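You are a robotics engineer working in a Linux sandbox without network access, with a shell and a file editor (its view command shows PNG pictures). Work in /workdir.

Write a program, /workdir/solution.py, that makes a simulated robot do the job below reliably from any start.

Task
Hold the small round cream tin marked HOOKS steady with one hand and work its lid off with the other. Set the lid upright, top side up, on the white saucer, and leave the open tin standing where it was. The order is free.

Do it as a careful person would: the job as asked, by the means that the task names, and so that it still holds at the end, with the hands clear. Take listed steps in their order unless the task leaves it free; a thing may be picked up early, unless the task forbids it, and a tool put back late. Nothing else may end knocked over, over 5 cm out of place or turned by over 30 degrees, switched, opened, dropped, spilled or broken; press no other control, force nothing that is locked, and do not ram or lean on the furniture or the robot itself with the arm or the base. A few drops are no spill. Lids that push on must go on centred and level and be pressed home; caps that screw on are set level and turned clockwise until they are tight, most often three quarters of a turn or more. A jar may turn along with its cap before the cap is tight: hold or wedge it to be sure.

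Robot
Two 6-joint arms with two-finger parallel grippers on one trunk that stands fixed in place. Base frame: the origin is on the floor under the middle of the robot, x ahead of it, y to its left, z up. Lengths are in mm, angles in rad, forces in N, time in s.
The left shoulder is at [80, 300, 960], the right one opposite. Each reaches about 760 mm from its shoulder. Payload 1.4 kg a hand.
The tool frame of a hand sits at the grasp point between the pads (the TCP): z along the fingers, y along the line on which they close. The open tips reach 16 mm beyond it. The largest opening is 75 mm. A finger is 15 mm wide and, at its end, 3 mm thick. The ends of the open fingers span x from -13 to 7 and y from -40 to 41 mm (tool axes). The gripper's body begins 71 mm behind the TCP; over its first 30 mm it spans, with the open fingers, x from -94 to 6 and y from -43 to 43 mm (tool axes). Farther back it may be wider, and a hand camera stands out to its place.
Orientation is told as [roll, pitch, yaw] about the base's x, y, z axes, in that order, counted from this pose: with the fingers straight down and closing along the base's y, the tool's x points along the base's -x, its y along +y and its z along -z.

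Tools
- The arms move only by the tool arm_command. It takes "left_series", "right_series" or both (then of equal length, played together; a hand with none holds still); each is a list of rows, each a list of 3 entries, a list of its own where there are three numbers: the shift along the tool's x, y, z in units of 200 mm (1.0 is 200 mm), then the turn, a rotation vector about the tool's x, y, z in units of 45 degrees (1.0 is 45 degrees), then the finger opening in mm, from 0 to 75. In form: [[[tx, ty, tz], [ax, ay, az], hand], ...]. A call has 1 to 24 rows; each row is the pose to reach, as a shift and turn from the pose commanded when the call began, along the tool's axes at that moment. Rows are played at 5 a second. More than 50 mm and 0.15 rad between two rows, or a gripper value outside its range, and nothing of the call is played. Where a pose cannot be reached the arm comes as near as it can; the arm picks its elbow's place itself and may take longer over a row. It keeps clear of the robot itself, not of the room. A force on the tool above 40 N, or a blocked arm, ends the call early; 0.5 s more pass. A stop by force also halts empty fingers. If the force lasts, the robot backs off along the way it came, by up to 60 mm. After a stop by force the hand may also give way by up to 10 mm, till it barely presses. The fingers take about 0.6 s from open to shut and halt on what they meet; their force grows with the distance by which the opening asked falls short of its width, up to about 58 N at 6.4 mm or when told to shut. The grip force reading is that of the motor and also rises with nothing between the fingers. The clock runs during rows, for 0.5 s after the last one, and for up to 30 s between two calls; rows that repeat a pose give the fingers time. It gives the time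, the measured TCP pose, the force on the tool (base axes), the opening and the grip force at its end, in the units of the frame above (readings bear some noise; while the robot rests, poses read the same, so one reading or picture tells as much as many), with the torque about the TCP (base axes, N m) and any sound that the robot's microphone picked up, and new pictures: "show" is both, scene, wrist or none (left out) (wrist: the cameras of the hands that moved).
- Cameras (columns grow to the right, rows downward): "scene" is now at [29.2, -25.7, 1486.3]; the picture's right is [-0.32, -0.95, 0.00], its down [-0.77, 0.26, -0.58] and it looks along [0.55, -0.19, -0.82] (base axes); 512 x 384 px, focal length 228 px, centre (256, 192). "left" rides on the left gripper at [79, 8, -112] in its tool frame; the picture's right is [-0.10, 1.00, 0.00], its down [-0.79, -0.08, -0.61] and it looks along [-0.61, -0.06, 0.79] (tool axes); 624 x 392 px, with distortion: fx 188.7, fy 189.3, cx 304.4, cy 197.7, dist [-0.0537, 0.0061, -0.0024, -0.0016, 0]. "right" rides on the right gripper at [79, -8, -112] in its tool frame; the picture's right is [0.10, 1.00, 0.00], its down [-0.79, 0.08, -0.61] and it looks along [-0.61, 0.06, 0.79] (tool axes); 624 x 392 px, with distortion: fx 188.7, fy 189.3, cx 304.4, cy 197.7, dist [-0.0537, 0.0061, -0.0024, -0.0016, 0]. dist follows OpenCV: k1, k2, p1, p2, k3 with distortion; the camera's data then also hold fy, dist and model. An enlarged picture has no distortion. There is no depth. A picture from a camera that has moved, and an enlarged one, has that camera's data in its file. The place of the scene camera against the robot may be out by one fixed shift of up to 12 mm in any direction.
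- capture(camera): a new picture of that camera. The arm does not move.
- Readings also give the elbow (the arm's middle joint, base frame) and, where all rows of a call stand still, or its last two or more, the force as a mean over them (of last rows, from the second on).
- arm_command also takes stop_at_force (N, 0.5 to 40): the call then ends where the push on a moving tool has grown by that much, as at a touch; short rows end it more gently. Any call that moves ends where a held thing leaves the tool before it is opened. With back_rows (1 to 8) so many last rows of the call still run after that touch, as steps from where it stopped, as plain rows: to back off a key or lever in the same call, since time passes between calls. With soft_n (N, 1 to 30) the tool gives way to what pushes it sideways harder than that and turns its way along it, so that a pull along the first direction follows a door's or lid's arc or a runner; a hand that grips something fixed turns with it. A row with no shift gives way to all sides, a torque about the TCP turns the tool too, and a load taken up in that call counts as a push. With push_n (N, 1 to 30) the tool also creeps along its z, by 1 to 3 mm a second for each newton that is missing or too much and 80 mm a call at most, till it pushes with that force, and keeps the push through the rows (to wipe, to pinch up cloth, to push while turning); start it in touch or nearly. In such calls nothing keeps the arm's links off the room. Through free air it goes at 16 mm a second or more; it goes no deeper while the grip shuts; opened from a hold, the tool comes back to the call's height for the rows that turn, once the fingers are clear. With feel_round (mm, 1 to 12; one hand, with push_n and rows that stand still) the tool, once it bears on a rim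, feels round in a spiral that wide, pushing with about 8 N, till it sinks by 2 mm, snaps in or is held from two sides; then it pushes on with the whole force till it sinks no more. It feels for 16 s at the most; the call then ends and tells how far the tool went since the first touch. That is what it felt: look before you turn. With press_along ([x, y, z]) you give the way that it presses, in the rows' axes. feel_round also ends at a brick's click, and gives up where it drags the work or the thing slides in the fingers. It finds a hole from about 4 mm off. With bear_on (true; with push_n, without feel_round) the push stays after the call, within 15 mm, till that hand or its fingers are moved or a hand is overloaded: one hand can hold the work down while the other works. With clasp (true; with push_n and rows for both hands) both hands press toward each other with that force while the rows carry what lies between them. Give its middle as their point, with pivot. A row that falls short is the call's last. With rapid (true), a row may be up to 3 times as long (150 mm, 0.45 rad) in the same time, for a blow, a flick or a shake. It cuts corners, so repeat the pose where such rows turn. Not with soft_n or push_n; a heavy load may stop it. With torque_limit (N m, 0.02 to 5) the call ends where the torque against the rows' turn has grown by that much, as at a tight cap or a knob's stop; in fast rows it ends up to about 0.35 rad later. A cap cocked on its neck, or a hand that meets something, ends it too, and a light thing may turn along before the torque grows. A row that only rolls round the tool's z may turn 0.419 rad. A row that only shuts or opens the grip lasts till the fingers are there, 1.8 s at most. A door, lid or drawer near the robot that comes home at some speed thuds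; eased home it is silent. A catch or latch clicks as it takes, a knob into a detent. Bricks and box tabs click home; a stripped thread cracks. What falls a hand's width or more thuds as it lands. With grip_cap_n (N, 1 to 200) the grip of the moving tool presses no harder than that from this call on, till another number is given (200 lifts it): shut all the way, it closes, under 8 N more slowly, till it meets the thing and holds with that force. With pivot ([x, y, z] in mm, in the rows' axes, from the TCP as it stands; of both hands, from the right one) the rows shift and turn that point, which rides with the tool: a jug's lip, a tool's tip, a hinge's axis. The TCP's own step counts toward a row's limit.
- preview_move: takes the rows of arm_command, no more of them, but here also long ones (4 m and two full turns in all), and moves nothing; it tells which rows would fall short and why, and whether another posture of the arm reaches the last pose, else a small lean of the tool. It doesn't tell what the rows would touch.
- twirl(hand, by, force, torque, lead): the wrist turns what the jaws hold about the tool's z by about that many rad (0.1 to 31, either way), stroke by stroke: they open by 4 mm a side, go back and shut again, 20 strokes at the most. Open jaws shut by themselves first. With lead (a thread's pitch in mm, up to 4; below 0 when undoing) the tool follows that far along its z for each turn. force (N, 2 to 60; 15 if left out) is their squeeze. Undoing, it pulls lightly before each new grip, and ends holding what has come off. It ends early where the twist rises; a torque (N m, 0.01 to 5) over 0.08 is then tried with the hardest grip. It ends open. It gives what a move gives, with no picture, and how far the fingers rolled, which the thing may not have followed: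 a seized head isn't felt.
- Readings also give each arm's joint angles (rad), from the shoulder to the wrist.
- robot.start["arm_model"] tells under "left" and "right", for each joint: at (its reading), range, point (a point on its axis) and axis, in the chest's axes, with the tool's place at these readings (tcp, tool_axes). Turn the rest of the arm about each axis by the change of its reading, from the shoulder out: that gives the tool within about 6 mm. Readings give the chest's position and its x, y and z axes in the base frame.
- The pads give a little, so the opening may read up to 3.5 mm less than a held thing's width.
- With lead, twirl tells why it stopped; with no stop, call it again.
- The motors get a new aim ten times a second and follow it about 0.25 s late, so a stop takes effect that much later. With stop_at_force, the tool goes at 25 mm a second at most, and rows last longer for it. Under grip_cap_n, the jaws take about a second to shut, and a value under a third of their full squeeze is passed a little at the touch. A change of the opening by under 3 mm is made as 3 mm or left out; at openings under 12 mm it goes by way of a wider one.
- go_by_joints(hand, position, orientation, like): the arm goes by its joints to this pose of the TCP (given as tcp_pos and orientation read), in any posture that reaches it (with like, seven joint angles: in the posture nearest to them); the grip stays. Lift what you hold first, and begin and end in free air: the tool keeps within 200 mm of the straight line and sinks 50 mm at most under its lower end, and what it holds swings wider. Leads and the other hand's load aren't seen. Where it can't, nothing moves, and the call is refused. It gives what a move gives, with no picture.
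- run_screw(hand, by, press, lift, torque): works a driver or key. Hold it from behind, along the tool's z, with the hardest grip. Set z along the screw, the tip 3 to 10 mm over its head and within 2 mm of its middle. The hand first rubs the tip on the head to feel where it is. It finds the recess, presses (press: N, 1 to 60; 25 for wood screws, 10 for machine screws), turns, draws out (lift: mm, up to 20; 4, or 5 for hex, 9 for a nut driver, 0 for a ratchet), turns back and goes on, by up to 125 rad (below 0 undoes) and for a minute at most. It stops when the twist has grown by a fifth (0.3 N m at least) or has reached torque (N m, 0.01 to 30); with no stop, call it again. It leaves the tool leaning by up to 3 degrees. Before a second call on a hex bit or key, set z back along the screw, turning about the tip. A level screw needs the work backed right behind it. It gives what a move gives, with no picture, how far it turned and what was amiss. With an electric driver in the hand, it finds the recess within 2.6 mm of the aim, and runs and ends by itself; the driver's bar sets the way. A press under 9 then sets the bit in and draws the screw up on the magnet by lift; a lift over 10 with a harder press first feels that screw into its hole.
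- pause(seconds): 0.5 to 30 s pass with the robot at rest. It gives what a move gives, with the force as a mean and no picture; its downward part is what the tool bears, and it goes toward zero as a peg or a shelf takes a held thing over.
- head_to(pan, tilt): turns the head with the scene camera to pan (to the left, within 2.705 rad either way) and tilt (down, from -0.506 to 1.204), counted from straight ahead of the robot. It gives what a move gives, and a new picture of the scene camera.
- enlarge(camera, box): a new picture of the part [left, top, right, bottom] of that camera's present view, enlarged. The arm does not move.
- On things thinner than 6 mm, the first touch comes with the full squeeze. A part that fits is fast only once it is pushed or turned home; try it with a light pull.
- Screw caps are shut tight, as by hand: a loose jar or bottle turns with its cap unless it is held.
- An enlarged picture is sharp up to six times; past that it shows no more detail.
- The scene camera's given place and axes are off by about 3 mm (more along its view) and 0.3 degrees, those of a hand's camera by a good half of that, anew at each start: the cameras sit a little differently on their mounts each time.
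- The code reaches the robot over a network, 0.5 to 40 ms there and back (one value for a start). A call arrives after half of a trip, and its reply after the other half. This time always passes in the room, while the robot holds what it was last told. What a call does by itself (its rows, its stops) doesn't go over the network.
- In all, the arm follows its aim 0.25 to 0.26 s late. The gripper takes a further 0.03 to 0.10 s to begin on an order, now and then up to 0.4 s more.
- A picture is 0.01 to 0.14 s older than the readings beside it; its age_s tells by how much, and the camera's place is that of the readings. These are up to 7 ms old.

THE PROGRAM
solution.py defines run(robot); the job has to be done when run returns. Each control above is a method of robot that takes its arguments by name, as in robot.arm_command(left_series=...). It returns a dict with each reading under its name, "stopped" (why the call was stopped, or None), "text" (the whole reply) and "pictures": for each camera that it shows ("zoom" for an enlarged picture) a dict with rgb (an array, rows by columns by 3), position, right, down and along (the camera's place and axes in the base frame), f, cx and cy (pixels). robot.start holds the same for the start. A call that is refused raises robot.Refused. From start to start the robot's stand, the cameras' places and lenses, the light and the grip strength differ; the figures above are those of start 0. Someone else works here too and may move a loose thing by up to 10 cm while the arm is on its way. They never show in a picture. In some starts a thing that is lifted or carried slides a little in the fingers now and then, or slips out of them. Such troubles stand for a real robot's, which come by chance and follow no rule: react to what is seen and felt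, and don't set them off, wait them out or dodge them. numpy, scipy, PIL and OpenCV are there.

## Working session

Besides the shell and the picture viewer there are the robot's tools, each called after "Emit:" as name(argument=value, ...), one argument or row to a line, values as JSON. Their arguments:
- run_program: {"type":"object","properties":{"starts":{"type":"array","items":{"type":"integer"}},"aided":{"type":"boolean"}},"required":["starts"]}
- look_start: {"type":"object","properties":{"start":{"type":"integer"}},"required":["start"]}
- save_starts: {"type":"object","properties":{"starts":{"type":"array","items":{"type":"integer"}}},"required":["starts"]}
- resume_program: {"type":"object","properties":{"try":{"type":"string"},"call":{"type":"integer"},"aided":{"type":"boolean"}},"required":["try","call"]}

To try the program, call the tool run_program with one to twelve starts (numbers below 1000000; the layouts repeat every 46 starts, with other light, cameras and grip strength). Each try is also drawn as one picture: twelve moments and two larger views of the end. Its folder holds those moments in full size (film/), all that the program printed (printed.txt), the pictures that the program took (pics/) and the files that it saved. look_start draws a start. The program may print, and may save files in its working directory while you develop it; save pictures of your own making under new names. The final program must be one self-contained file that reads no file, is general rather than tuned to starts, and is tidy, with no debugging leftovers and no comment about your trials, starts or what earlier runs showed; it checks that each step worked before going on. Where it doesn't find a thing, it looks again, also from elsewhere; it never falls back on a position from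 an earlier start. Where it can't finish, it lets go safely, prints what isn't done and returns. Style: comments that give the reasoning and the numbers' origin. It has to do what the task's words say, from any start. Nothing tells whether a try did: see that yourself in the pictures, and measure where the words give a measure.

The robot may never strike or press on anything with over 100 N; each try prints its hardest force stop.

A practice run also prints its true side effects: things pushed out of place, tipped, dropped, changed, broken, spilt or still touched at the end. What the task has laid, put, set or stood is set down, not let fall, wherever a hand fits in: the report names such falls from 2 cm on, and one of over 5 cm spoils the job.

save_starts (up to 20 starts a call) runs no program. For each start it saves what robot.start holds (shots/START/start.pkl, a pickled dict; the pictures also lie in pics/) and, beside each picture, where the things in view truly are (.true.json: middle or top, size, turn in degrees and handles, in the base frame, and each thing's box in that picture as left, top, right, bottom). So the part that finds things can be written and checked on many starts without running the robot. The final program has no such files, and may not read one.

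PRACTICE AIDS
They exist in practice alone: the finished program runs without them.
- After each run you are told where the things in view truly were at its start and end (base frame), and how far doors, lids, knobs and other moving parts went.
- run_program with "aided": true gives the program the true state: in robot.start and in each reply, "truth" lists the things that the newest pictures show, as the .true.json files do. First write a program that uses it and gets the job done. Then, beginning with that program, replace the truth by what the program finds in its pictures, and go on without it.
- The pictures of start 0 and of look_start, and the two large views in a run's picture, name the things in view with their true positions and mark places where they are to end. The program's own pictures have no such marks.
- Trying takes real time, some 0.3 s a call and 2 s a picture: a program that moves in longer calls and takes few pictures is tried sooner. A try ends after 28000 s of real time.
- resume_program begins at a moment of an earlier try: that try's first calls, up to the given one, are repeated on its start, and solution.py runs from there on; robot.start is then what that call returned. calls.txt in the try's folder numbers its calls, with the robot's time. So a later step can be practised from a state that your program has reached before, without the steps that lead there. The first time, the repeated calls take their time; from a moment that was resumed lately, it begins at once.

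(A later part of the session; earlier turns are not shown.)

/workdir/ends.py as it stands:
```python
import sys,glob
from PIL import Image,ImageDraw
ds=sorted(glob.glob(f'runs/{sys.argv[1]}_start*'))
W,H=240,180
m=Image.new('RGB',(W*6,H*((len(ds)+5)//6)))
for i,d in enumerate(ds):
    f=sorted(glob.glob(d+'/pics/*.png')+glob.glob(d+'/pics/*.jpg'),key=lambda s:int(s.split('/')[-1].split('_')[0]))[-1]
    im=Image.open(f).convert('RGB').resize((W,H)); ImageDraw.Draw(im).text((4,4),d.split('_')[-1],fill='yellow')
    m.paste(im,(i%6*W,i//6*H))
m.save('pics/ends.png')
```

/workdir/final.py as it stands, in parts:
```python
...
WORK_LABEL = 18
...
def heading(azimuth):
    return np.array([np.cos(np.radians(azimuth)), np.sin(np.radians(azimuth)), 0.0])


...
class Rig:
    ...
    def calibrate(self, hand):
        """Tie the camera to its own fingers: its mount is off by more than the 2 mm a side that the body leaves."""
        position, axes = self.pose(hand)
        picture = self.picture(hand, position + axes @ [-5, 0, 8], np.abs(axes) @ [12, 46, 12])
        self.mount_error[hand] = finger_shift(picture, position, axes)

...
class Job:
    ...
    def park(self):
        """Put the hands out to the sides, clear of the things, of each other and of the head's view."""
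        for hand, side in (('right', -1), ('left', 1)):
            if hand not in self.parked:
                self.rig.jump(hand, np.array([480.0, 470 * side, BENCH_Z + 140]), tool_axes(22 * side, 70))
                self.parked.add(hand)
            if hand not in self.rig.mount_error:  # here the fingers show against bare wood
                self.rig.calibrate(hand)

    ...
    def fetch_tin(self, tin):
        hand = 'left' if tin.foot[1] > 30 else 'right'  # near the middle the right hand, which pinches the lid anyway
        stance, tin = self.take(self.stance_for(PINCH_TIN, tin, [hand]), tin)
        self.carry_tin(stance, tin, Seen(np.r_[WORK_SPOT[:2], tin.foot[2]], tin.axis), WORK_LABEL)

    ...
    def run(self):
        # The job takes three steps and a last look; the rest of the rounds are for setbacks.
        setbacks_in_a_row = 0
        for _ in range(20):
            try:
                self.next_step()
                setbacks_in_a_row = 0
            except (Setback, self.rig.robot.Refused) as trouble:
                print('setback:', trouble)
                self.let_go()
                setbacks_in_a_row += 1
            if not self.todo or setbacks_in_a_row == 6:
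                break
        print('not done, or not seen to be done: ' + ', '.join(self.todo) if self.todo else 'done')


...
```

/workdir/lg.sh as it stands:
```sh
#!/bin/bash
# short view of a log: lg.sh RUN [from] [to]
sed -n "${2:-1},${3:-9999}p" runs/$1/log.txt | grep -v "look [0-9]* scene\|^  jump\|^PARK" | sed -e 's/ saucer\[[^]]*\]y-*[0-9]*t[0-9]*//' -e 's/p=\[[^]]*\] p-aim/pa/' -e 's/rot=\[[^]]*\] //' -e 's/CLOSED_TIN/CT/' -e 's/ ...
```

```bash
cd /workdir && for s in 102 111; do n=$(./lg.sh 072_start$s | grep -n "xx carry_to" | head -1 | cut -d: -f1); W=200 ./lg.sh 072_start$s | sed -n "$((n-9)),$((n+6))p" | grep -v "^ xx\|^LET\|^WITHD"; echo; done
```

```text
 look 161 right #35 OPEN_TIN [534.1 13.8 864.6] ax[ 2.6 -1. ] sc=0.45 s=-4.9 side=-0.5 h=43.6 th=29.3 roll=0.1 w=74.9 | tin[535. 12. 886.]y-71t0 in lid[ 627. -300. 874.]y-141t0
 CLOSE az=40.7 n=7 s=-4.9 side=-0.5 h=43.6 th=29.3 roll=0.1 w=74.9
 jaws 162 (55, 25) r pa=[-0.3 -0.5 3.4] F=[-3.4 -1.6 -0.2] w=64.8 g=24.2
 jaws 163 (55, 200) r pa=[-0.3 -0.5 3.4] F=[-3.2 -2.2 -0.9] w=64.4 g=49.7
 SQ right OPEN_TIN 64.4 64.4
 look 164 right #36 OPEN_TIN [534.2 13.6 864.6] ax[ 2.6 -1. ] sc=0.47 s=-5.0 side=-0.7 h=43.3 th=29.3 roll=0.1 w=64.4 | tin[535. 12. 886.]y-71t0 in lid[ 627. -300. 874.]y-141t0
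 held right az=41 s=-5.0 side=-0.7 h=43.3 th=29.3 roll=0.1 w=64.4
CARRY_TO 164 159.0 [41]
 go 166 161.4 n=2 err=[1.3 1.2 1.9] [ 0.2 -0.5 0. ] r pa=[ -3.7 -1.3 -15.4] F=[-0.5 0.7 -3.4] w=65.5 g=1.3
 jaws 168 (75.0,) r pa=[-0.5 0.6 -0.8] F=[-1.4 -1.5 -0.6] w=74.9 g=0.1
 inverted False 0.97 tin[532. 10. 886.]y-73t0 in lid[ 627. -300. 874.]y-141t0
RETURN_TIN 178 171.1 []

 look 156 right #35 OPEN_TIN [536.6 18.3 854.6] ax[1.9 2.9] sc=0.49 s=-5.3 side=-0.4 h=41.3 th=29.2 roll=0.1 w=75.0 | tin[533. 24. 886.]y-73t0 in lid[ 629. -304. 875.]y-144t0
 CLOSE az=38.7 n=9 s=-5.3 side=-0.4 h=41.3 th=29.2 roll=0.1 w=75.0
 jaws 157 (55, 25) r pa=[-0. 0.1 -4.7] F=[3.2 3.4 0.9] w=65.1 g=23.3
 jaws 158 (55, 200) r pa=[-0. -0. -4.7] F=[ 2.1 2.4 -0.3] w=65.1 g=50.7
 SQ right OPEN_TIN 65.1 65.1
 look 159 right #36 OPEN_TIN [535.7 19. 854.5] ax[1.9 2.7] sc=0.48 s=-5.0 side=0.8 h=39.6 th=29.4 roll=-0.1 w=65.1 | tin[532. 24. 886.]y-74t0 in lid[ 629. -304. 875.]y-144t0
 held right az=39 s=-5.0 side=0.8 h=39.6 th=29.4 roll=-0.1 w=65.1
CARRY_TO 159 147.6 [39]
 go 161 149.6 n=2 err=[ 1.5 -0.7 2.1] [ 0.3 -0.4 0. ] r pa=[ -4.8 -0.5 -16.7] F=[-1.7 0.2 -3.1] w=66.0 g=0.0
 jaws 163 (75.0,) r pa=[-0.5 0.8 -0.7] F=[-0.3 0.2 -0.5] w=75.0 g=0.0
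 inverted False 0.98 tin[530. 23. 886.]y-75t0 in lid[ 629. -304. 875.]y-144t0
RETURN_TIN 173 159.1 []
```

```bash
cd /workdir && python3 - <<'EOF'
s=open('final.py').read()
def rep(a,b):
    global s
    assert s.count(a)==1,a
    s=s.replace(a,b)
rep("""            if hand not in self.rig.mount_error:  # here the fingers show against bare wood
""","""            if hand not in self.rig.mount_error:  # once, while the jaws are still open and empty
""")
rep('''"""Tie the camera to its own fingers: its mount is off by more than the 2 mm a side that the body leaves."""''',
    '''"""Tie the camera to its own fingers: its mount's error would use up the 2 mm a side that the body leaves."""''')
rep("""        hand = 'left' if tin.foot[1] > 30 else 'right'  # near the middle the right hand, which pinches the lid anyway
""","""        # The hand on the tin's side; near the middle the right one, as WORK_LABEL lies nearer its natural heading.
        hand = 'left' if tin.foot[1] > 30 else 'right'
""")
rep("""            except (Setback, self.rig.robot.Refused) as trouble:
""","""            except (Setback, self.rig.robot.Refused, ValueError) as trouble:  # the last from a degenerate fit
""")
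open('final.py','w').write(s)
EOF
cp final.py solution.py; awk 'length>120' solution.py; grep -n -i "trial\|earlier\|observed\|debug\|open(\|pickle\|truth" solution.py; grep -n "start" solution.py | grep -v "robot.start"; python3 -c "import solution"; md5sum solution.py
```

```text
bef2da02b0a9772798446f466a6343a7  solution.py
```

Emit:
run_program(
  starts=[2001,2002,2003,2004,2005,2006,2007,2008,2009,2010,2011,2012],
)

```text
start 2001: the program ran to its end; ended at 164 s after 176 calls; force stops 0; side effects: none; picture: runs/073_start2001/film.png
truly, at the start (base frame, mm): tin middle [670.0, -50.0, 886.0], turned -90.0 degrees; pink-rimmed saucer middle [630.0, -250.0, 868.0], turned -90.0 degrees; tin lid middle [670.0, -50.0, 908.0], turned -90.0 degrees; marker pen middle [780.0, -360.0, 869.0], turned -82.0 degrees; contents card middle [805.0, -220.0, 860.0], turned -90.0 degrees; rabbit figurine middle [809.0, 421.0, 910.0], turned 160.0 degrees; wrapped bundle middle [830.0, 300.0, 888.0], turned -80.0 degrees
truly, at the end (base frame, mm): tin middle [675.0, -48.0, 886.0], turned -91.0 degrees; tin lid middle [627.0, -253.0, 875.0], turned -133.0 degrees; pink-rimmed saucer middle [630.0, -250.0, 868.0], turned -90.0 degrees; rabbit figurine middle [809.0, 421.0, 910.0], turned 160.0 degrees; marker pen middle [780.0, -360.0, 869.0], turned -82.0 degrees; teacup middle [811.0, 531.0, 891.0], turned 110.0 degrees; teacup middle [819.0, 629.0, 891.0], turned -70.0 degrees; hardware pouch middle [850.0, -518.0, 865.0]; wrapped bundle middle [830.0, 300.0, 888.0], turned -80.0 degrees; contents card middle [805.0, -220.0, 860.0], turned -90.0 degrees; packing tape roll middle [890.0, -370.0, 884.0], turned -90.0 degrees
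truly, parts that move: parcel scale tare key slides from 0 (shut) to 3 (open) mm: -0 at the start, -0 to -0 on the way, -0 at the end; label dial turns from 0 (shut) to 180 (open) degrees: 0 at the start, 0 to 0 on the way, 0 at the end; label printer print key slides from 0 (shut) to 3 (open) mm: -0 at the start, -0 to -0 on the way, -0 at the end; label printer switch turns from 0 (shut) to 50 (open) degrees: -0 at the start, -0 to -0 on the way, -0 at the end
done

start 2002: the program ran to its end; ended at 159 s after 172 calls; force stops 0; side effects: none; picture: runs/073_start2002/film.png
truly, at the start (base frame, mm): tin middle [670.0, 0.0, 886.0], turned -90.0 degrees; pink-rimmed saucer middle [630.0, -200.0, 868.0], turned -90.0 degrees; marker pen middle [780.0, -310.0, 869.0], turned -82.0 degrees; tin lid middle [670.0, 0.0, 908.0], turned -90.0 degrees; contents card middle [805.0, -170.0, 860.0], turned -90.0 degrees; wrapped bundle middle [830.0, 350.0, 888.0], turned -80.0 degrees; rabbit figurine middle [809.0, 471.0, 910.0], turned 160.0 degrees
truly, at the end (base frame, mm): tin middle [674.0, 6.0, 886.0], turned -91.0 degrees; tin lid middle [628.0, -201.0, 874.0], turned -133.0 degrees; pink-rimmed saucer middle [630.0, -200.0, 868.0], turned -90.0 degrees; rabbit figurine middle [809.0, 471.0, 910.0], turned 160.0 degrees; teacup middle [811.0, 581.0, 891.0], turned 110.0 degrees; marker pen middle [780.0, -310.0, 869.0], turned -82.0 degrees; wrapped bundle middle [830.0, 350.0, 888.0], turned -80.0 degrees; hardware pouch middle [850.0, -468.0, 865.0]; teacup middle [819.0, 679.0, 891.0], turned -70.0 degrees
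truly, parts that move: parcel scale tare key slides from 0 (shut) to 3 (open) mm: -0 at the start, -0 to -0 on the way, -0 at the end; label dial turns from 0 (shut) to 180 (open) degrees: 0 at the start, 0 to 0 on the way, 0 at the end; label printer print key slides from 0 (shut) to 3 (open) mm: -0 at the start, -0 to -0 on the way, -0 at the end
done

start 2003: the program ran to its end; ended at 227 s after 253 calls; force stops 0; side effects: none; picture: runs/073_start2003/film.png
truly, at the start (base frame, mm): tin middle [670.0, -100.0, 886.0], turned -90.0 degrees; pink-rimmed saucer middle [630.0, -300.0, 868.0], turned -90.0 degrees; tin lid middle [670.0, -100.0, 908.0], turned -90.0 degrees; marker pen middle [780.0, -410.0, 869.0], turned -82.0 degrees; contents card middle [805.0, -270.0, 860.0], turned -90.0 degrees; rabbit figurine middle [809.0, 371.0, 910.0], turned 160.0 degrees; rubber stamp middle [790.0, -120.0, 898.0], turned -90.0 degrees; wrapped bundle middle [830.0, 250.0, 888.0], turned -80.0 degrees
truly, at the end (base frame, mm): tin middle [674.0, -96.0, 886.0], turned -88.0 degrees; tin lid middle [626.0, -303.0, 875.0], turned -142.0 degrees; pink-rimmed saucer middle [629.0, -301.0, 868.0], turned -89.0 degrees; marker pen middle [780.0, -410.0, 869.0], turned -82.0 degrees; teacup middle [811.0, 481.0, 891.0], turned 110.0 degrees; rabbit figurine middle [809.0, 371.0, 910.0], turned 160.0 degrees; teacup middle [819.0, 579.0, 891.0], turned -70.0 degrees; hardware pouch middle [850.0, -568.0, 865.0]; contents card middle [805.0, -270.0, 860.0], turned -90.0 degrees; packing tape roll middle [890.0, -420.0, 884.0], turned -90.0 degrees; wrapped bundle middle [830.0, 250.0, 888.0], turned -80.0 degrees
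truly, parts that move: parcel scale tare key slides from 0 (shut) to 3 (open) mm: -0 at the start, -0 to -0 on the way, -0 at the end; label dial turns from 0 (shut) to 180 (open) degrees: 0 at the start, 0 to 0 on the way, 0 at the end; label printer print key slides from 0 (shut) to 3 (open) mm: -0 at the start, -0 to -0 on the way, -0 at the end; label printer switch turns from 0 (shut) to 50 (open) degrees: -0 at the start, -0 to -0 on the way, -0 at the end
setback: a move ended early (stopped in row 5 (right hand): the held thing left the tool; the commanded pose is now the measured one)
setback: a move ended early (stopped in row 9 (right hand): the held thing left the tool; the commanded pose is now the measured one)
done

start 2004: the program ran to its end; ended at 166 s after 170 calls; force stops 0; side effects: none; picture: runs/073_start2004/film.png
truly, at the start (base frame, mm): tin middle [670.0, -50.0, 886.0], turned -90.0 degrees; pink-rimmed saucer middle [630.0, -250.0, 868.0], turned -90.0 degrees; tin lid middle [670.0, -50.0, 908.0], turned -90.0 degrees; marker pen middle [780.0, -360.0, 869.0], turned -82.0 degrees; contents card middle [805.0, -220.0, 860.0], turned -90.0 degrees; rabbit figurine middle [809.0, 421.0, 910.0], turned 160.0 degrees; wrapped bundle middle [830.0, 300.0, 888.0], turned -80.0 degrees
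truly, at the end (base frame, mm): tin middle [674.0, -50.0, 886.0], turned -90.0 degrees; tin lid middle [623.0, -251.0, 875.0], turned -134.0 degrees; pink-rimmed saucer middle [629.0, -249.0, 868.0], turned -91.0 degrees; rabbit figurine middle [809.0, 421.0, 910.0], turned 160.0 degrees; marker pen middle [780.0, -360.0, 869.0], turned -82.0 degrees; teacup middle [811.0, 531.0, 891.0], turned 110.0 degrees; teacup middle [819.0, 629.0, 891.0], turned -70.0 degrees; hardware pouch middle [850.0, -518.0, 865.0]; wrapped bundle middle [830.0, 300.0, 888.0], turned -80.0 degrees; contents card middle [805.0, -220.0, 860.0], turned -90.0 degrees; packing tape roll middle [890.0, -370.0, 884.0], turned -90.0 degrees
truly, parts that move: parcel scale tare key slides from 0 (shut) to 3 (open) mm: -0 at the start, -0 to -0 on the way, -0 at the end; label dial turns from 0 (shut) to 180 (open) degrees: 0 at the start, 0 to 0 on the way, 0 at the end; label printer print key slides from 0 (shut) to 3 (open) mm: -0 at the start, -0 to -0 on the way, -0 at the end; label printer switch turns from 0 (shut) to 50 (open) degrees: -0 at the start, -0 to -0 on the way, -0 at the end
done

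start 2005: the program ran to its end; ended at 186 s after 196 calls; force stops 0; side effects: none; picture: runs/073_start2005/film.png
truly, at the start (base frame, mm): tin middle [670.0, -100.0, 886.0], turned -90.0 degrees; pink-rimmed saucer middle [630.0, -300.0, 868.0], turned -90.0 degrees; tin lid middle [670.0, -100.0, 908.0], turned -90.0 degrees; marker pen middle [780.0, -410.0, 869.0], turned -82.0 degrees; contents card middle [805.0, -270.0, 860.0], turned -90.0 degrees; rabbit figurine middle [809.0, 371.0, 910.0], turned 160.0 degrees; rubber stamp middle [790.0, -120.0, 898.0], turned -90.0 degrees; wrapped bundle middle [830.0, 250.0, 888.0], turned -80.0 degrees
truly, at the end (base frame, mm): tin middle [671.0, -100.0, 886.0], turned -92.0 degrees; tin lid middle [625.0, -300.0, 875.0], turned -138.0 degrees; pink-rimmed saucer middle [629.0, -300.0, 868.0], turned -89.0 degrees; marker pen middle [780.0, -410.0, 869.0], turned -82.0 degrees; teacup middle [811.0, 481.0, 891.0], turned 110.0 degrees; rabbit figurine middle [809.0, 371.0, 910.0], turned 160.0 degrees; teacup middle [819.0, 579.0, 891.0], turned -70.0 degrees; hardware pouch middle [850.0, -568.0, 865.0]; contents card middle [805.0, -270.0, 860.0], turned -90.0 degrees; wrapped bundle middle [830.0, 250.0, 888.0], turned -80.0 degrees; packing tape roll middle [890.0, -420.0, 884.0], turned -90.0 degrees
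truly, parts that move: parcel scale tare key slides from 0 (shut) to 3 (open) mm: -0 at the start, -0 to -0 on the way, -0 at the end; label dial turns from 0 (shut) to 180 (open) degrees: 0 at the start, 0 to 0 on the way, 0 at the end; label printer print key slides from 0 (shut) to 3 (open) mm: -0 at the start, -0 to -0 on the way, -0 at the end; label printer switch turns from 0 (shut) to 50 (open) degrees: -0 at the start, -0 to -0 on the way, -0 at the end
done

start 2006: the program ran to its end; ended at 166 s after 181 calls; force stops 0; side effects: none; picture: runs/073_start2006/film.png
truly, at the start (base frame, mm): tin middle [670.0, -50.0, 886.0], turned -90.0 degrees; pink-rimmed saucer middle [630.0, -250.0, 868.0], turned -90.0 degrees; tin lid middle [670.0, -50.0, 908.0], turned -90.0 degrees; marker pen middle [780.0, -360.0, 869.0], turned -82.0 degrees; contents card middle [805.0, -220.0, 860.0], turned -90.0 degrees; rabbit figurine middle [809.0, 421.0, 910.0], turned 160.0 degrees; wrapped bundle middle [830.0, 300.0, 888.0], turned -80.0 degrees
truly, at the end (base frame, mm): tin middle [673.0, -47.0, 886.0], turned -90.0 degrees; tin lid middle [633.0, -250.0, 875.0], turned -136.0 degrees; pink-rimmed saucer middle [630.0, -250.0, 868.0], turned -90.0 degrees; marker pen middle [780.0, -360.0, 869.0], turned -82.0 degrees; rabbit figurine middle [809.0, 421.0, 910.0], turned 160.0 degrees; teacup middle [811.0, 531.0, 891.0], turned 110.0 degrees; teacup middle [819.0, 629.0, 891.0], turned -70.0 degrees; hardware pouch middle [850.0, -518.0, 865.0]; wrapped bundle middle [830.0, 300.0, 888.0], turned -80.0 degrees; contents card middle [805.0, -220.0, 860.0], turned -90.0 degrees; packing tape roll middle [890.0, -370.0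, 884.0], turned -90.0 degrees
truly, parts that move: label dial turns from 0 (shut) to 180 (open) degrees: 0 at the start, 0 to 0 on the way, 0 at the end; label printer print key slides from 0 (shut) to 3 (open) mm: -0 at the start, -0 to -0 on the way, -0 at the end; label printer switch turns from 0 (shut) to 50 (open) degrees: -0 at the start, -0 to -0 on the way, -0 at the end; parcel scale tare key slides from 0 (shut) to 3 (open) mm: -0 at the start, -0 to -0 on the way, -0 at the end
done

start 2007: the program ran to its end; ended at 193 s after 212 calls; force stops 0; side effects: none; picture: runs/073_start2007/film.png
truly, at the start (base frame, mm): tin middle [670.0, -100.0, 886.0], turned -90.0 degrees; pink-rimmed saucer middle [630.0, -300.0, 868.0], turned -90.0 degrees; tin lid middle [670.0, -100.0, 908.0], turned -90.0 degrees; marker pen middle [780.0, -410.0, 869.0], turned -82.0 degrees; contents card middle [805.0, -270.0, 860.0], turned -90.0 degrees; rabbit figurine middle [809.0, 371.0, 910.0], turned 160.0 degrees; rubber stamp middle [790.0, -120.0, 898.0], turned -90.0 degrees; wrapped bundle middle [830.0, 250.0, 888.0], turned -80.0 degrees
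truly, at the end (base frame, mm): tin middle [675.0, -98.0, 886.0], turned -91.0 degrees; tin lid middle [630.0, -302.0, 874.0], turned -141.0 degrees; pink-rimmed saucer middle [630.0, -300.0, 868.0], turned -90.0 degrees; marker pen middle [780.0, -410.0, 869.0], turned -82.0 degrees; teacup middle [811.0, 481.0, 891.0], turned 110.0 degrees; rabbit figurine middle [809.0, 371.0, 910.0], turned 160.0 degrees; teacup middle [819.0, 579.0, 891.0], turned -70.0 degrees; hardware pouch middle [850.0, -568.0, 865.0]; contents card middle [805.0, -270.0, 860.0], turned -90.0 degrees; wrapped bundle middle [830.0, 250.0, 888.0], turned -80.0 degrees; packing tape roll middle [890.0, -420.0, 884.0], turned -90.0 degrees
truly, parts that move: parcel scale tare key slides from 0 (shut) to 3 (open) mm: -0 at the start, -0 to -0 on the way, -0 at the end; label dial turns from 0 (shut) to 180 (open) degrees: 0 at the start, 0 to 0 on the way, 0 at the end; label printer print key slides from 0 (shut) to 3 (open) mm: -0 at the start, -0 to -0 on the way, -0 at the end
setback: a move ended early (stopped in row 14 (right hand): the held thing left the tool; the commanded pose is now the measured one)
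done

start 2008: the program ran to its end; ended at 191 s after 207 calls; force stops 0; side effects: none; picture: runs/073_start2008/film.png
truly, at the start (base frame, mm): tin middle [670.0, -50.0, 886.0], turned -90.0 degrees; pink-rimmed saucer middle [630.0, -250.0, 868.0], turned -90.0 degrees; tin lid middle [670.0, -50.0, 908.0], turned -90.0 degrees; marker pen middle [780.0, -360.0, 869.0], turned -82.0 degrees; contents card middle [805.0, -220.0, 860.0], turned -90.0 degrees; rabbit figurine middle [809.0, 421.0, 910.0], turned 160.0 degrees; wrapped bundle middle [830.0, 300.0, 888.0], turned -80.0 degrees
truly, at the end (base frame, mm): tin middle [675.0, -47.0, 886.0], turned -90.0 degrees; tin lid middle [632.0, -251.0, 874.0], turned -139.0 degrees; pink-rimmed saucer middle [630.0, -251.0, 868.0], turned -89.0 degrees; rabbit figurine middle [809.0, 421.0, 910.0], turned 160.0 degrees; teacup middle [811.0, 531.0, 891.0], turned 110.0 degrees; marker pen middle [780.0, -360.0, 869.0], turned -82.0 degrees; teacup middle [819.0, 629.0, 891.0], turned -70.0 degrees; hardware pouch middle [850.0, -518.0, 865.0]; wrapped bundle middle [830.0, 300.0, 888.0], turned -80.0 degrees; contents card middle [805.0, -220.0, 860.0], turned -90.0 degrees; packing tape roll middle [890.0, -370.0, 884.0], turned -90.0 degrees
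truly, parts that move: parcel scale tare key slides from 0 (shut) to 3 (open) mm: -0 at the start, -0 to -0 on the way, -0 at the end; label dial turns from 0 (shut) to 180 (open) degrees: 0 at the start, 0 to 0 on the way, 0 at the end; label printer print key slides from 0 (shut) to 3 (open) mm: -0 at the start, -0 to -0 on the way, -0 at the end; label printer switch turns from 0 (shut) to 50 (open) degrees: -0 at the start, -0 to -0 on the way, -0 at the end
setback: a move ended early (stopped in row 10 (right hand): the held thing left the tool; the commanded pose is now the measured one)
done

start 2009: the program ran to its end; ended at 165 s after 174 calls; force stops 0; side effects: none; picture: runs/073_start2009/film.png
truly, at the start (base frame, mm): tin middle [670.0, -100.0, 886.0], turned -90.0 degrees; pink-rimmed saucer middle [630.0, -300.0, 868.0], turned -90.0 degrees; tin lid middle [670.0, -100.0, 908.0], turned -90.0 degrees; marker pen middle [780.0, -410.0, 869.0], turned -82.0 degrees; contents card middle [805.0, -270.0, 860.0], turned -90.0 degrees; rabbit figurine middle [809.0, 371.0, 910.0], turned 160.0 degrees; rubber stamp middle [790.0, -120.0, 898.0], turned -90.0 degrees; wrapped bundle middle [830.0, 250.0, 888.0], turned -80.0 degrees; teacup middle [811.0, 481.0, 891.0], turned 110.0 degrees
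truly, at the end (base frame, mm): tin middle [675.0, -98.0, 886.0], turned -90.0 degrees; tin lid middle [626.0, -304.0, 875.0], turned -142.0 degrees; pink-rimmed saucer middle [629.0, -301.0, 868.0], turned -88.0 degrees; marker pen middle [780.0, -410.0, 869.0], turned -82.0 degrees; teacup middle [811.0, 481.0, 891.0], turned 110.0 degrees; rabbit figurine middle [809.0, 371.0, 910.0], turned 160.0 degrees; teacup middle [819.0, 579.0, 891.0], turned -70.0 degrees; hardware pouch middle [850.0, -568.0, 865.0]; contents card middle [805.0, -270.0, 860.0], turned -90.0 degrees; wrapped bundle middle [830.0, 250.0, 888.0], turned -80.0 degrees; packing tape roll middle [890.0, -420.0, 884.0], turned -90.0 degrees
truly, parts that move: parcel scale tare key slides from 0 (shut) to 3 (open) mm: -0 at the start, -0 to -0 on the way, -0 at the end; label dial turns from 0 (shut) to 180 (open) degrees: 0 at the start, 0 to 0 on the way, 0 at the end; label printer switch turns from 0 (shut) to 50 (open) degrees: -0 at the start, -0 to -0 on the way, -0 at the end
done

start 2010: the program ran to its end; ended at 164 s after 174 calls; force stops 0; side effects: none; picture: runs/073_start2010/film.png
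truly, at the start (base frame, mm): tin middle [670.0, -50.0, 886.0], turned -90.0 degrees; pink-rimmed saucer middle [630.0, -250.0, 868.0], turned -90.0 degrees; tin lid middle [670.0, -50.0, 908.0], turned -90.0 degrees; marker pen middle [780.0, -360.0, 869.0], turned -82.0 degrees; contents card middle [805.0, -220.0, 860.0], turned -90.0 degrees; rabbit figurine middle [809.0, 421.0, 910.0], turned 160.0 degrees; wrapped bundle middle [830.0, 300.0, 888.0], turned -80.0 degrees
truly, at the end (base frame, mm): tin middle [673.0, -47.0, 886.0], turned -89.0 degrees; tin lid middle [626.0, -251.0, 875.0], turned -135.0 degrees; pink-rimmed saucer middle [630.0, -250.0, 868.0], turned -90.0 degrees; rabbit figurine middle [809.0, 421.0, 910.0], turned 160.0 degrees; marker pen middle [780.0, -360.0, 869.0], turned -82.0 degrees; teacup middle [811.0, 531.0, 891.0], turned 110.0 degrees; teacup middle [819.0, 629.0, 891.0], turned -70.0 degrees; hardware pouch middle [850.0, -518.0, 865.0]; wrapped bundle middle [830.0, 300.0, 888.0], turned -80.0 degrees; contents card middle [805.0, -220.0, 860.0], turned -90.0 degrees; packing tape roll middle [890.0, -370.0, 884.0], turned -90.0 degrees
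truly, parts that move: parcel scale tare key slides from 0 (shut) to 3 (open) mm: -0 at the start, -0 to -0 on the way, -0 at the end; label printer switch turns from 0 (shut) to 50 (open) degrees: -0 at the start, -0 to -0 on the way, -0 at the end
done

start 2011: the program ran to its end; ended at 162 s after 173 calls; force stops 0; side effects: none; picture: runs/073_start2011/film.png
truly, at the start (base frame, mm): tin middle [670.0, -100.0, 886.0], turned -90.0 degrees; pink-rimmed saucer middle [630.0, -300.0, 868.0], turned -90.0 degrees; tin lid middle [670.0, -100.0, 908.0], turned -90.0 degrees; marker pen middle [780.0, -410.0, 869.0], turned -82.0 degrees; contents card middle [805.0, -270.0, 860.0], turned -90.0 degrees; rabbit figurine middle [809.0, 371.0, 910.0], turned 160.0 degrees; rubber stamp middle [790.0, -120.0, 898.0], turned -90.0 degrees; wrapped bundle middle [830.0, 250.0, 888.0], turned -80.0 degrees
truly, at the end (base frame, mm): tin middle [672.0, -98.0, 886.0], turned -90.0 degrees; tin lid middle [626.0, -301.0, 875.0], turned -140.0 degrees; pink-rimmed saucer middle [630.0, -301.0, 868.0], turned -89.0 degrees; marker pen middle [780.0, -410.0, 869.0], turned -82.0 degrees; teacup middle [811.0, 481.0, 891.0], turned 110.0 degrees; rabbit figurine middle [809.0, 371.0, 910.0], turned 160.0 degrees; teacup middle [819.0, 579.0, 891.0], turned -70.0 degrees; hardware pouch middle [850.0, -568.0, 865.0]; contents card middle [805.0, -270.0, 860.0], turned -90.0 degrees; wrapped bundle middle [830.0, 250.0, 888.0], turned -80.0 degrees; packing tape roll middle [890.0, -420.0, 884.0], turned -90.0 degrees
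truly, parts that move: parcel scale tare key slides from 0 (shut) to 3 (open) mm: -0 at the start, -0 to -0 on the way, -0 at the end; label dial turns from 0 (shut) to 180 (open) degrees: 0 at the start, 0 to 0 on the way, 0 at the end; label printer switch turns from 0 (shut) to 50 (open) degrees: -0 at the start, -0 to -0 on the way, -0 at the end; label printer print key slides from 0 (shut) to 3 (open) mm: -0 at the start, -0 to -0 on the way, -0 at the end
done

start 2012: the program ran to its end; ended at 163 s after 174 calls; force stops 0; side effects: none; picture: runs/073_start2012/film.png
truly, at the start (base frame, mm): tin middle [670.0, -50.0, 886.0], turned -90.0 degrees; pink-rimmed saucer middle [630.0, -250.0, 868.0], turned -90.0 degrees; tin lid middle [670.0, -50.0, 908.0], turned -90.0 degrees; marker pen middle [780.0, -360.0, 869.0], turned -82.0 degrees; contents card middle [805.0, -220.0, 860.0], turned -90.0 degrees; rabbit figurine middle [809.0, 421.0, 910.0], turned 160.0 degrees; wrapped bundle middle [830.0, 300.0, 888.0], turned -80.0 degrees
truly, at the end (base frame, mm): tin middle [674.0, -46.0, 886.0], turned -89.0 degrees; tin lid middle [627.0, -250.0, 875.0], turned -134.0 degrees; pink-rimmed saucer middle [630.0, -250.0, 868.0], turned -90.0 degrees; rabbit figurine middle [809.0, 421.0, 910.0], turned 160.0 degrees; teacup middle [811.0, 531.0, 891.0], turned 110.0 degrees; marker pen middle [780.0, -360.0, 869.0], turned -82.0 degrees; teacup middle [819.0, 629.0, 891.0], turned -70.0 degrees; hardware pouch middle [850.0, -518.0, 865.0]; wrapped bundle middle [830.0, 300.0, 888.0], turned -80.0 degrees; contents card middle [805.0, -220.0, 860.0], turned -90.0 degrees; packing tape roll middle [890.0, -370.0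, 884.0], turned -90.0 degrees
truly, parts that move: parcel scale tare key slides from 0 (shut) to 3 (open) mm: -0 at the start, -0 to -0 on the way, -0 at the end; label dial turns from 0 (shut) to 180 (open) degrees: 0 at the start, 0 to 0 on the way, 0 at the end; label printer print key slides from 0 (shut) to 3 (open) mm: -0 at the start, -0 to -0 on the way, -0 at the end; label printer switch turns from 0 (shut) to 50 (open) degrees: -0 at the start, -0 to -0 on the way, -0 at the end
done
```

```bash
cd /workdir && md5sum solution.py final.py runs/073_start2012/solution.py && python3 ends.py 073 && for s in 2003 2007 2008 2005 2001; do echo -n "$s surveys at: "; awk '$4=="head_to"{printf "%s ", $2}' runs/073_start$s/calls.txt; echo; done
```

```text
bef2da02b0a9772798446f466a6343a7  solution.py
bef2da02b0a9772798446f466a6343a7  final.py
bef2da02b0a9772798446f466a6343a7  runs/073_start2012/solution.py
2003 surveys at: 6.7 49.9 126.0 158.0 188.2 226.1 
2007 surveys at: 6.6 48.5 124.7 155.3 192.3 
2008 surveys at: 6.7 48.1 124.5 154.5 190.2 
2005 surveys at: 6.7 50.7 144.5 184.6 
2001 surveys at: 6.6 49.0 125.3 163.2 
```

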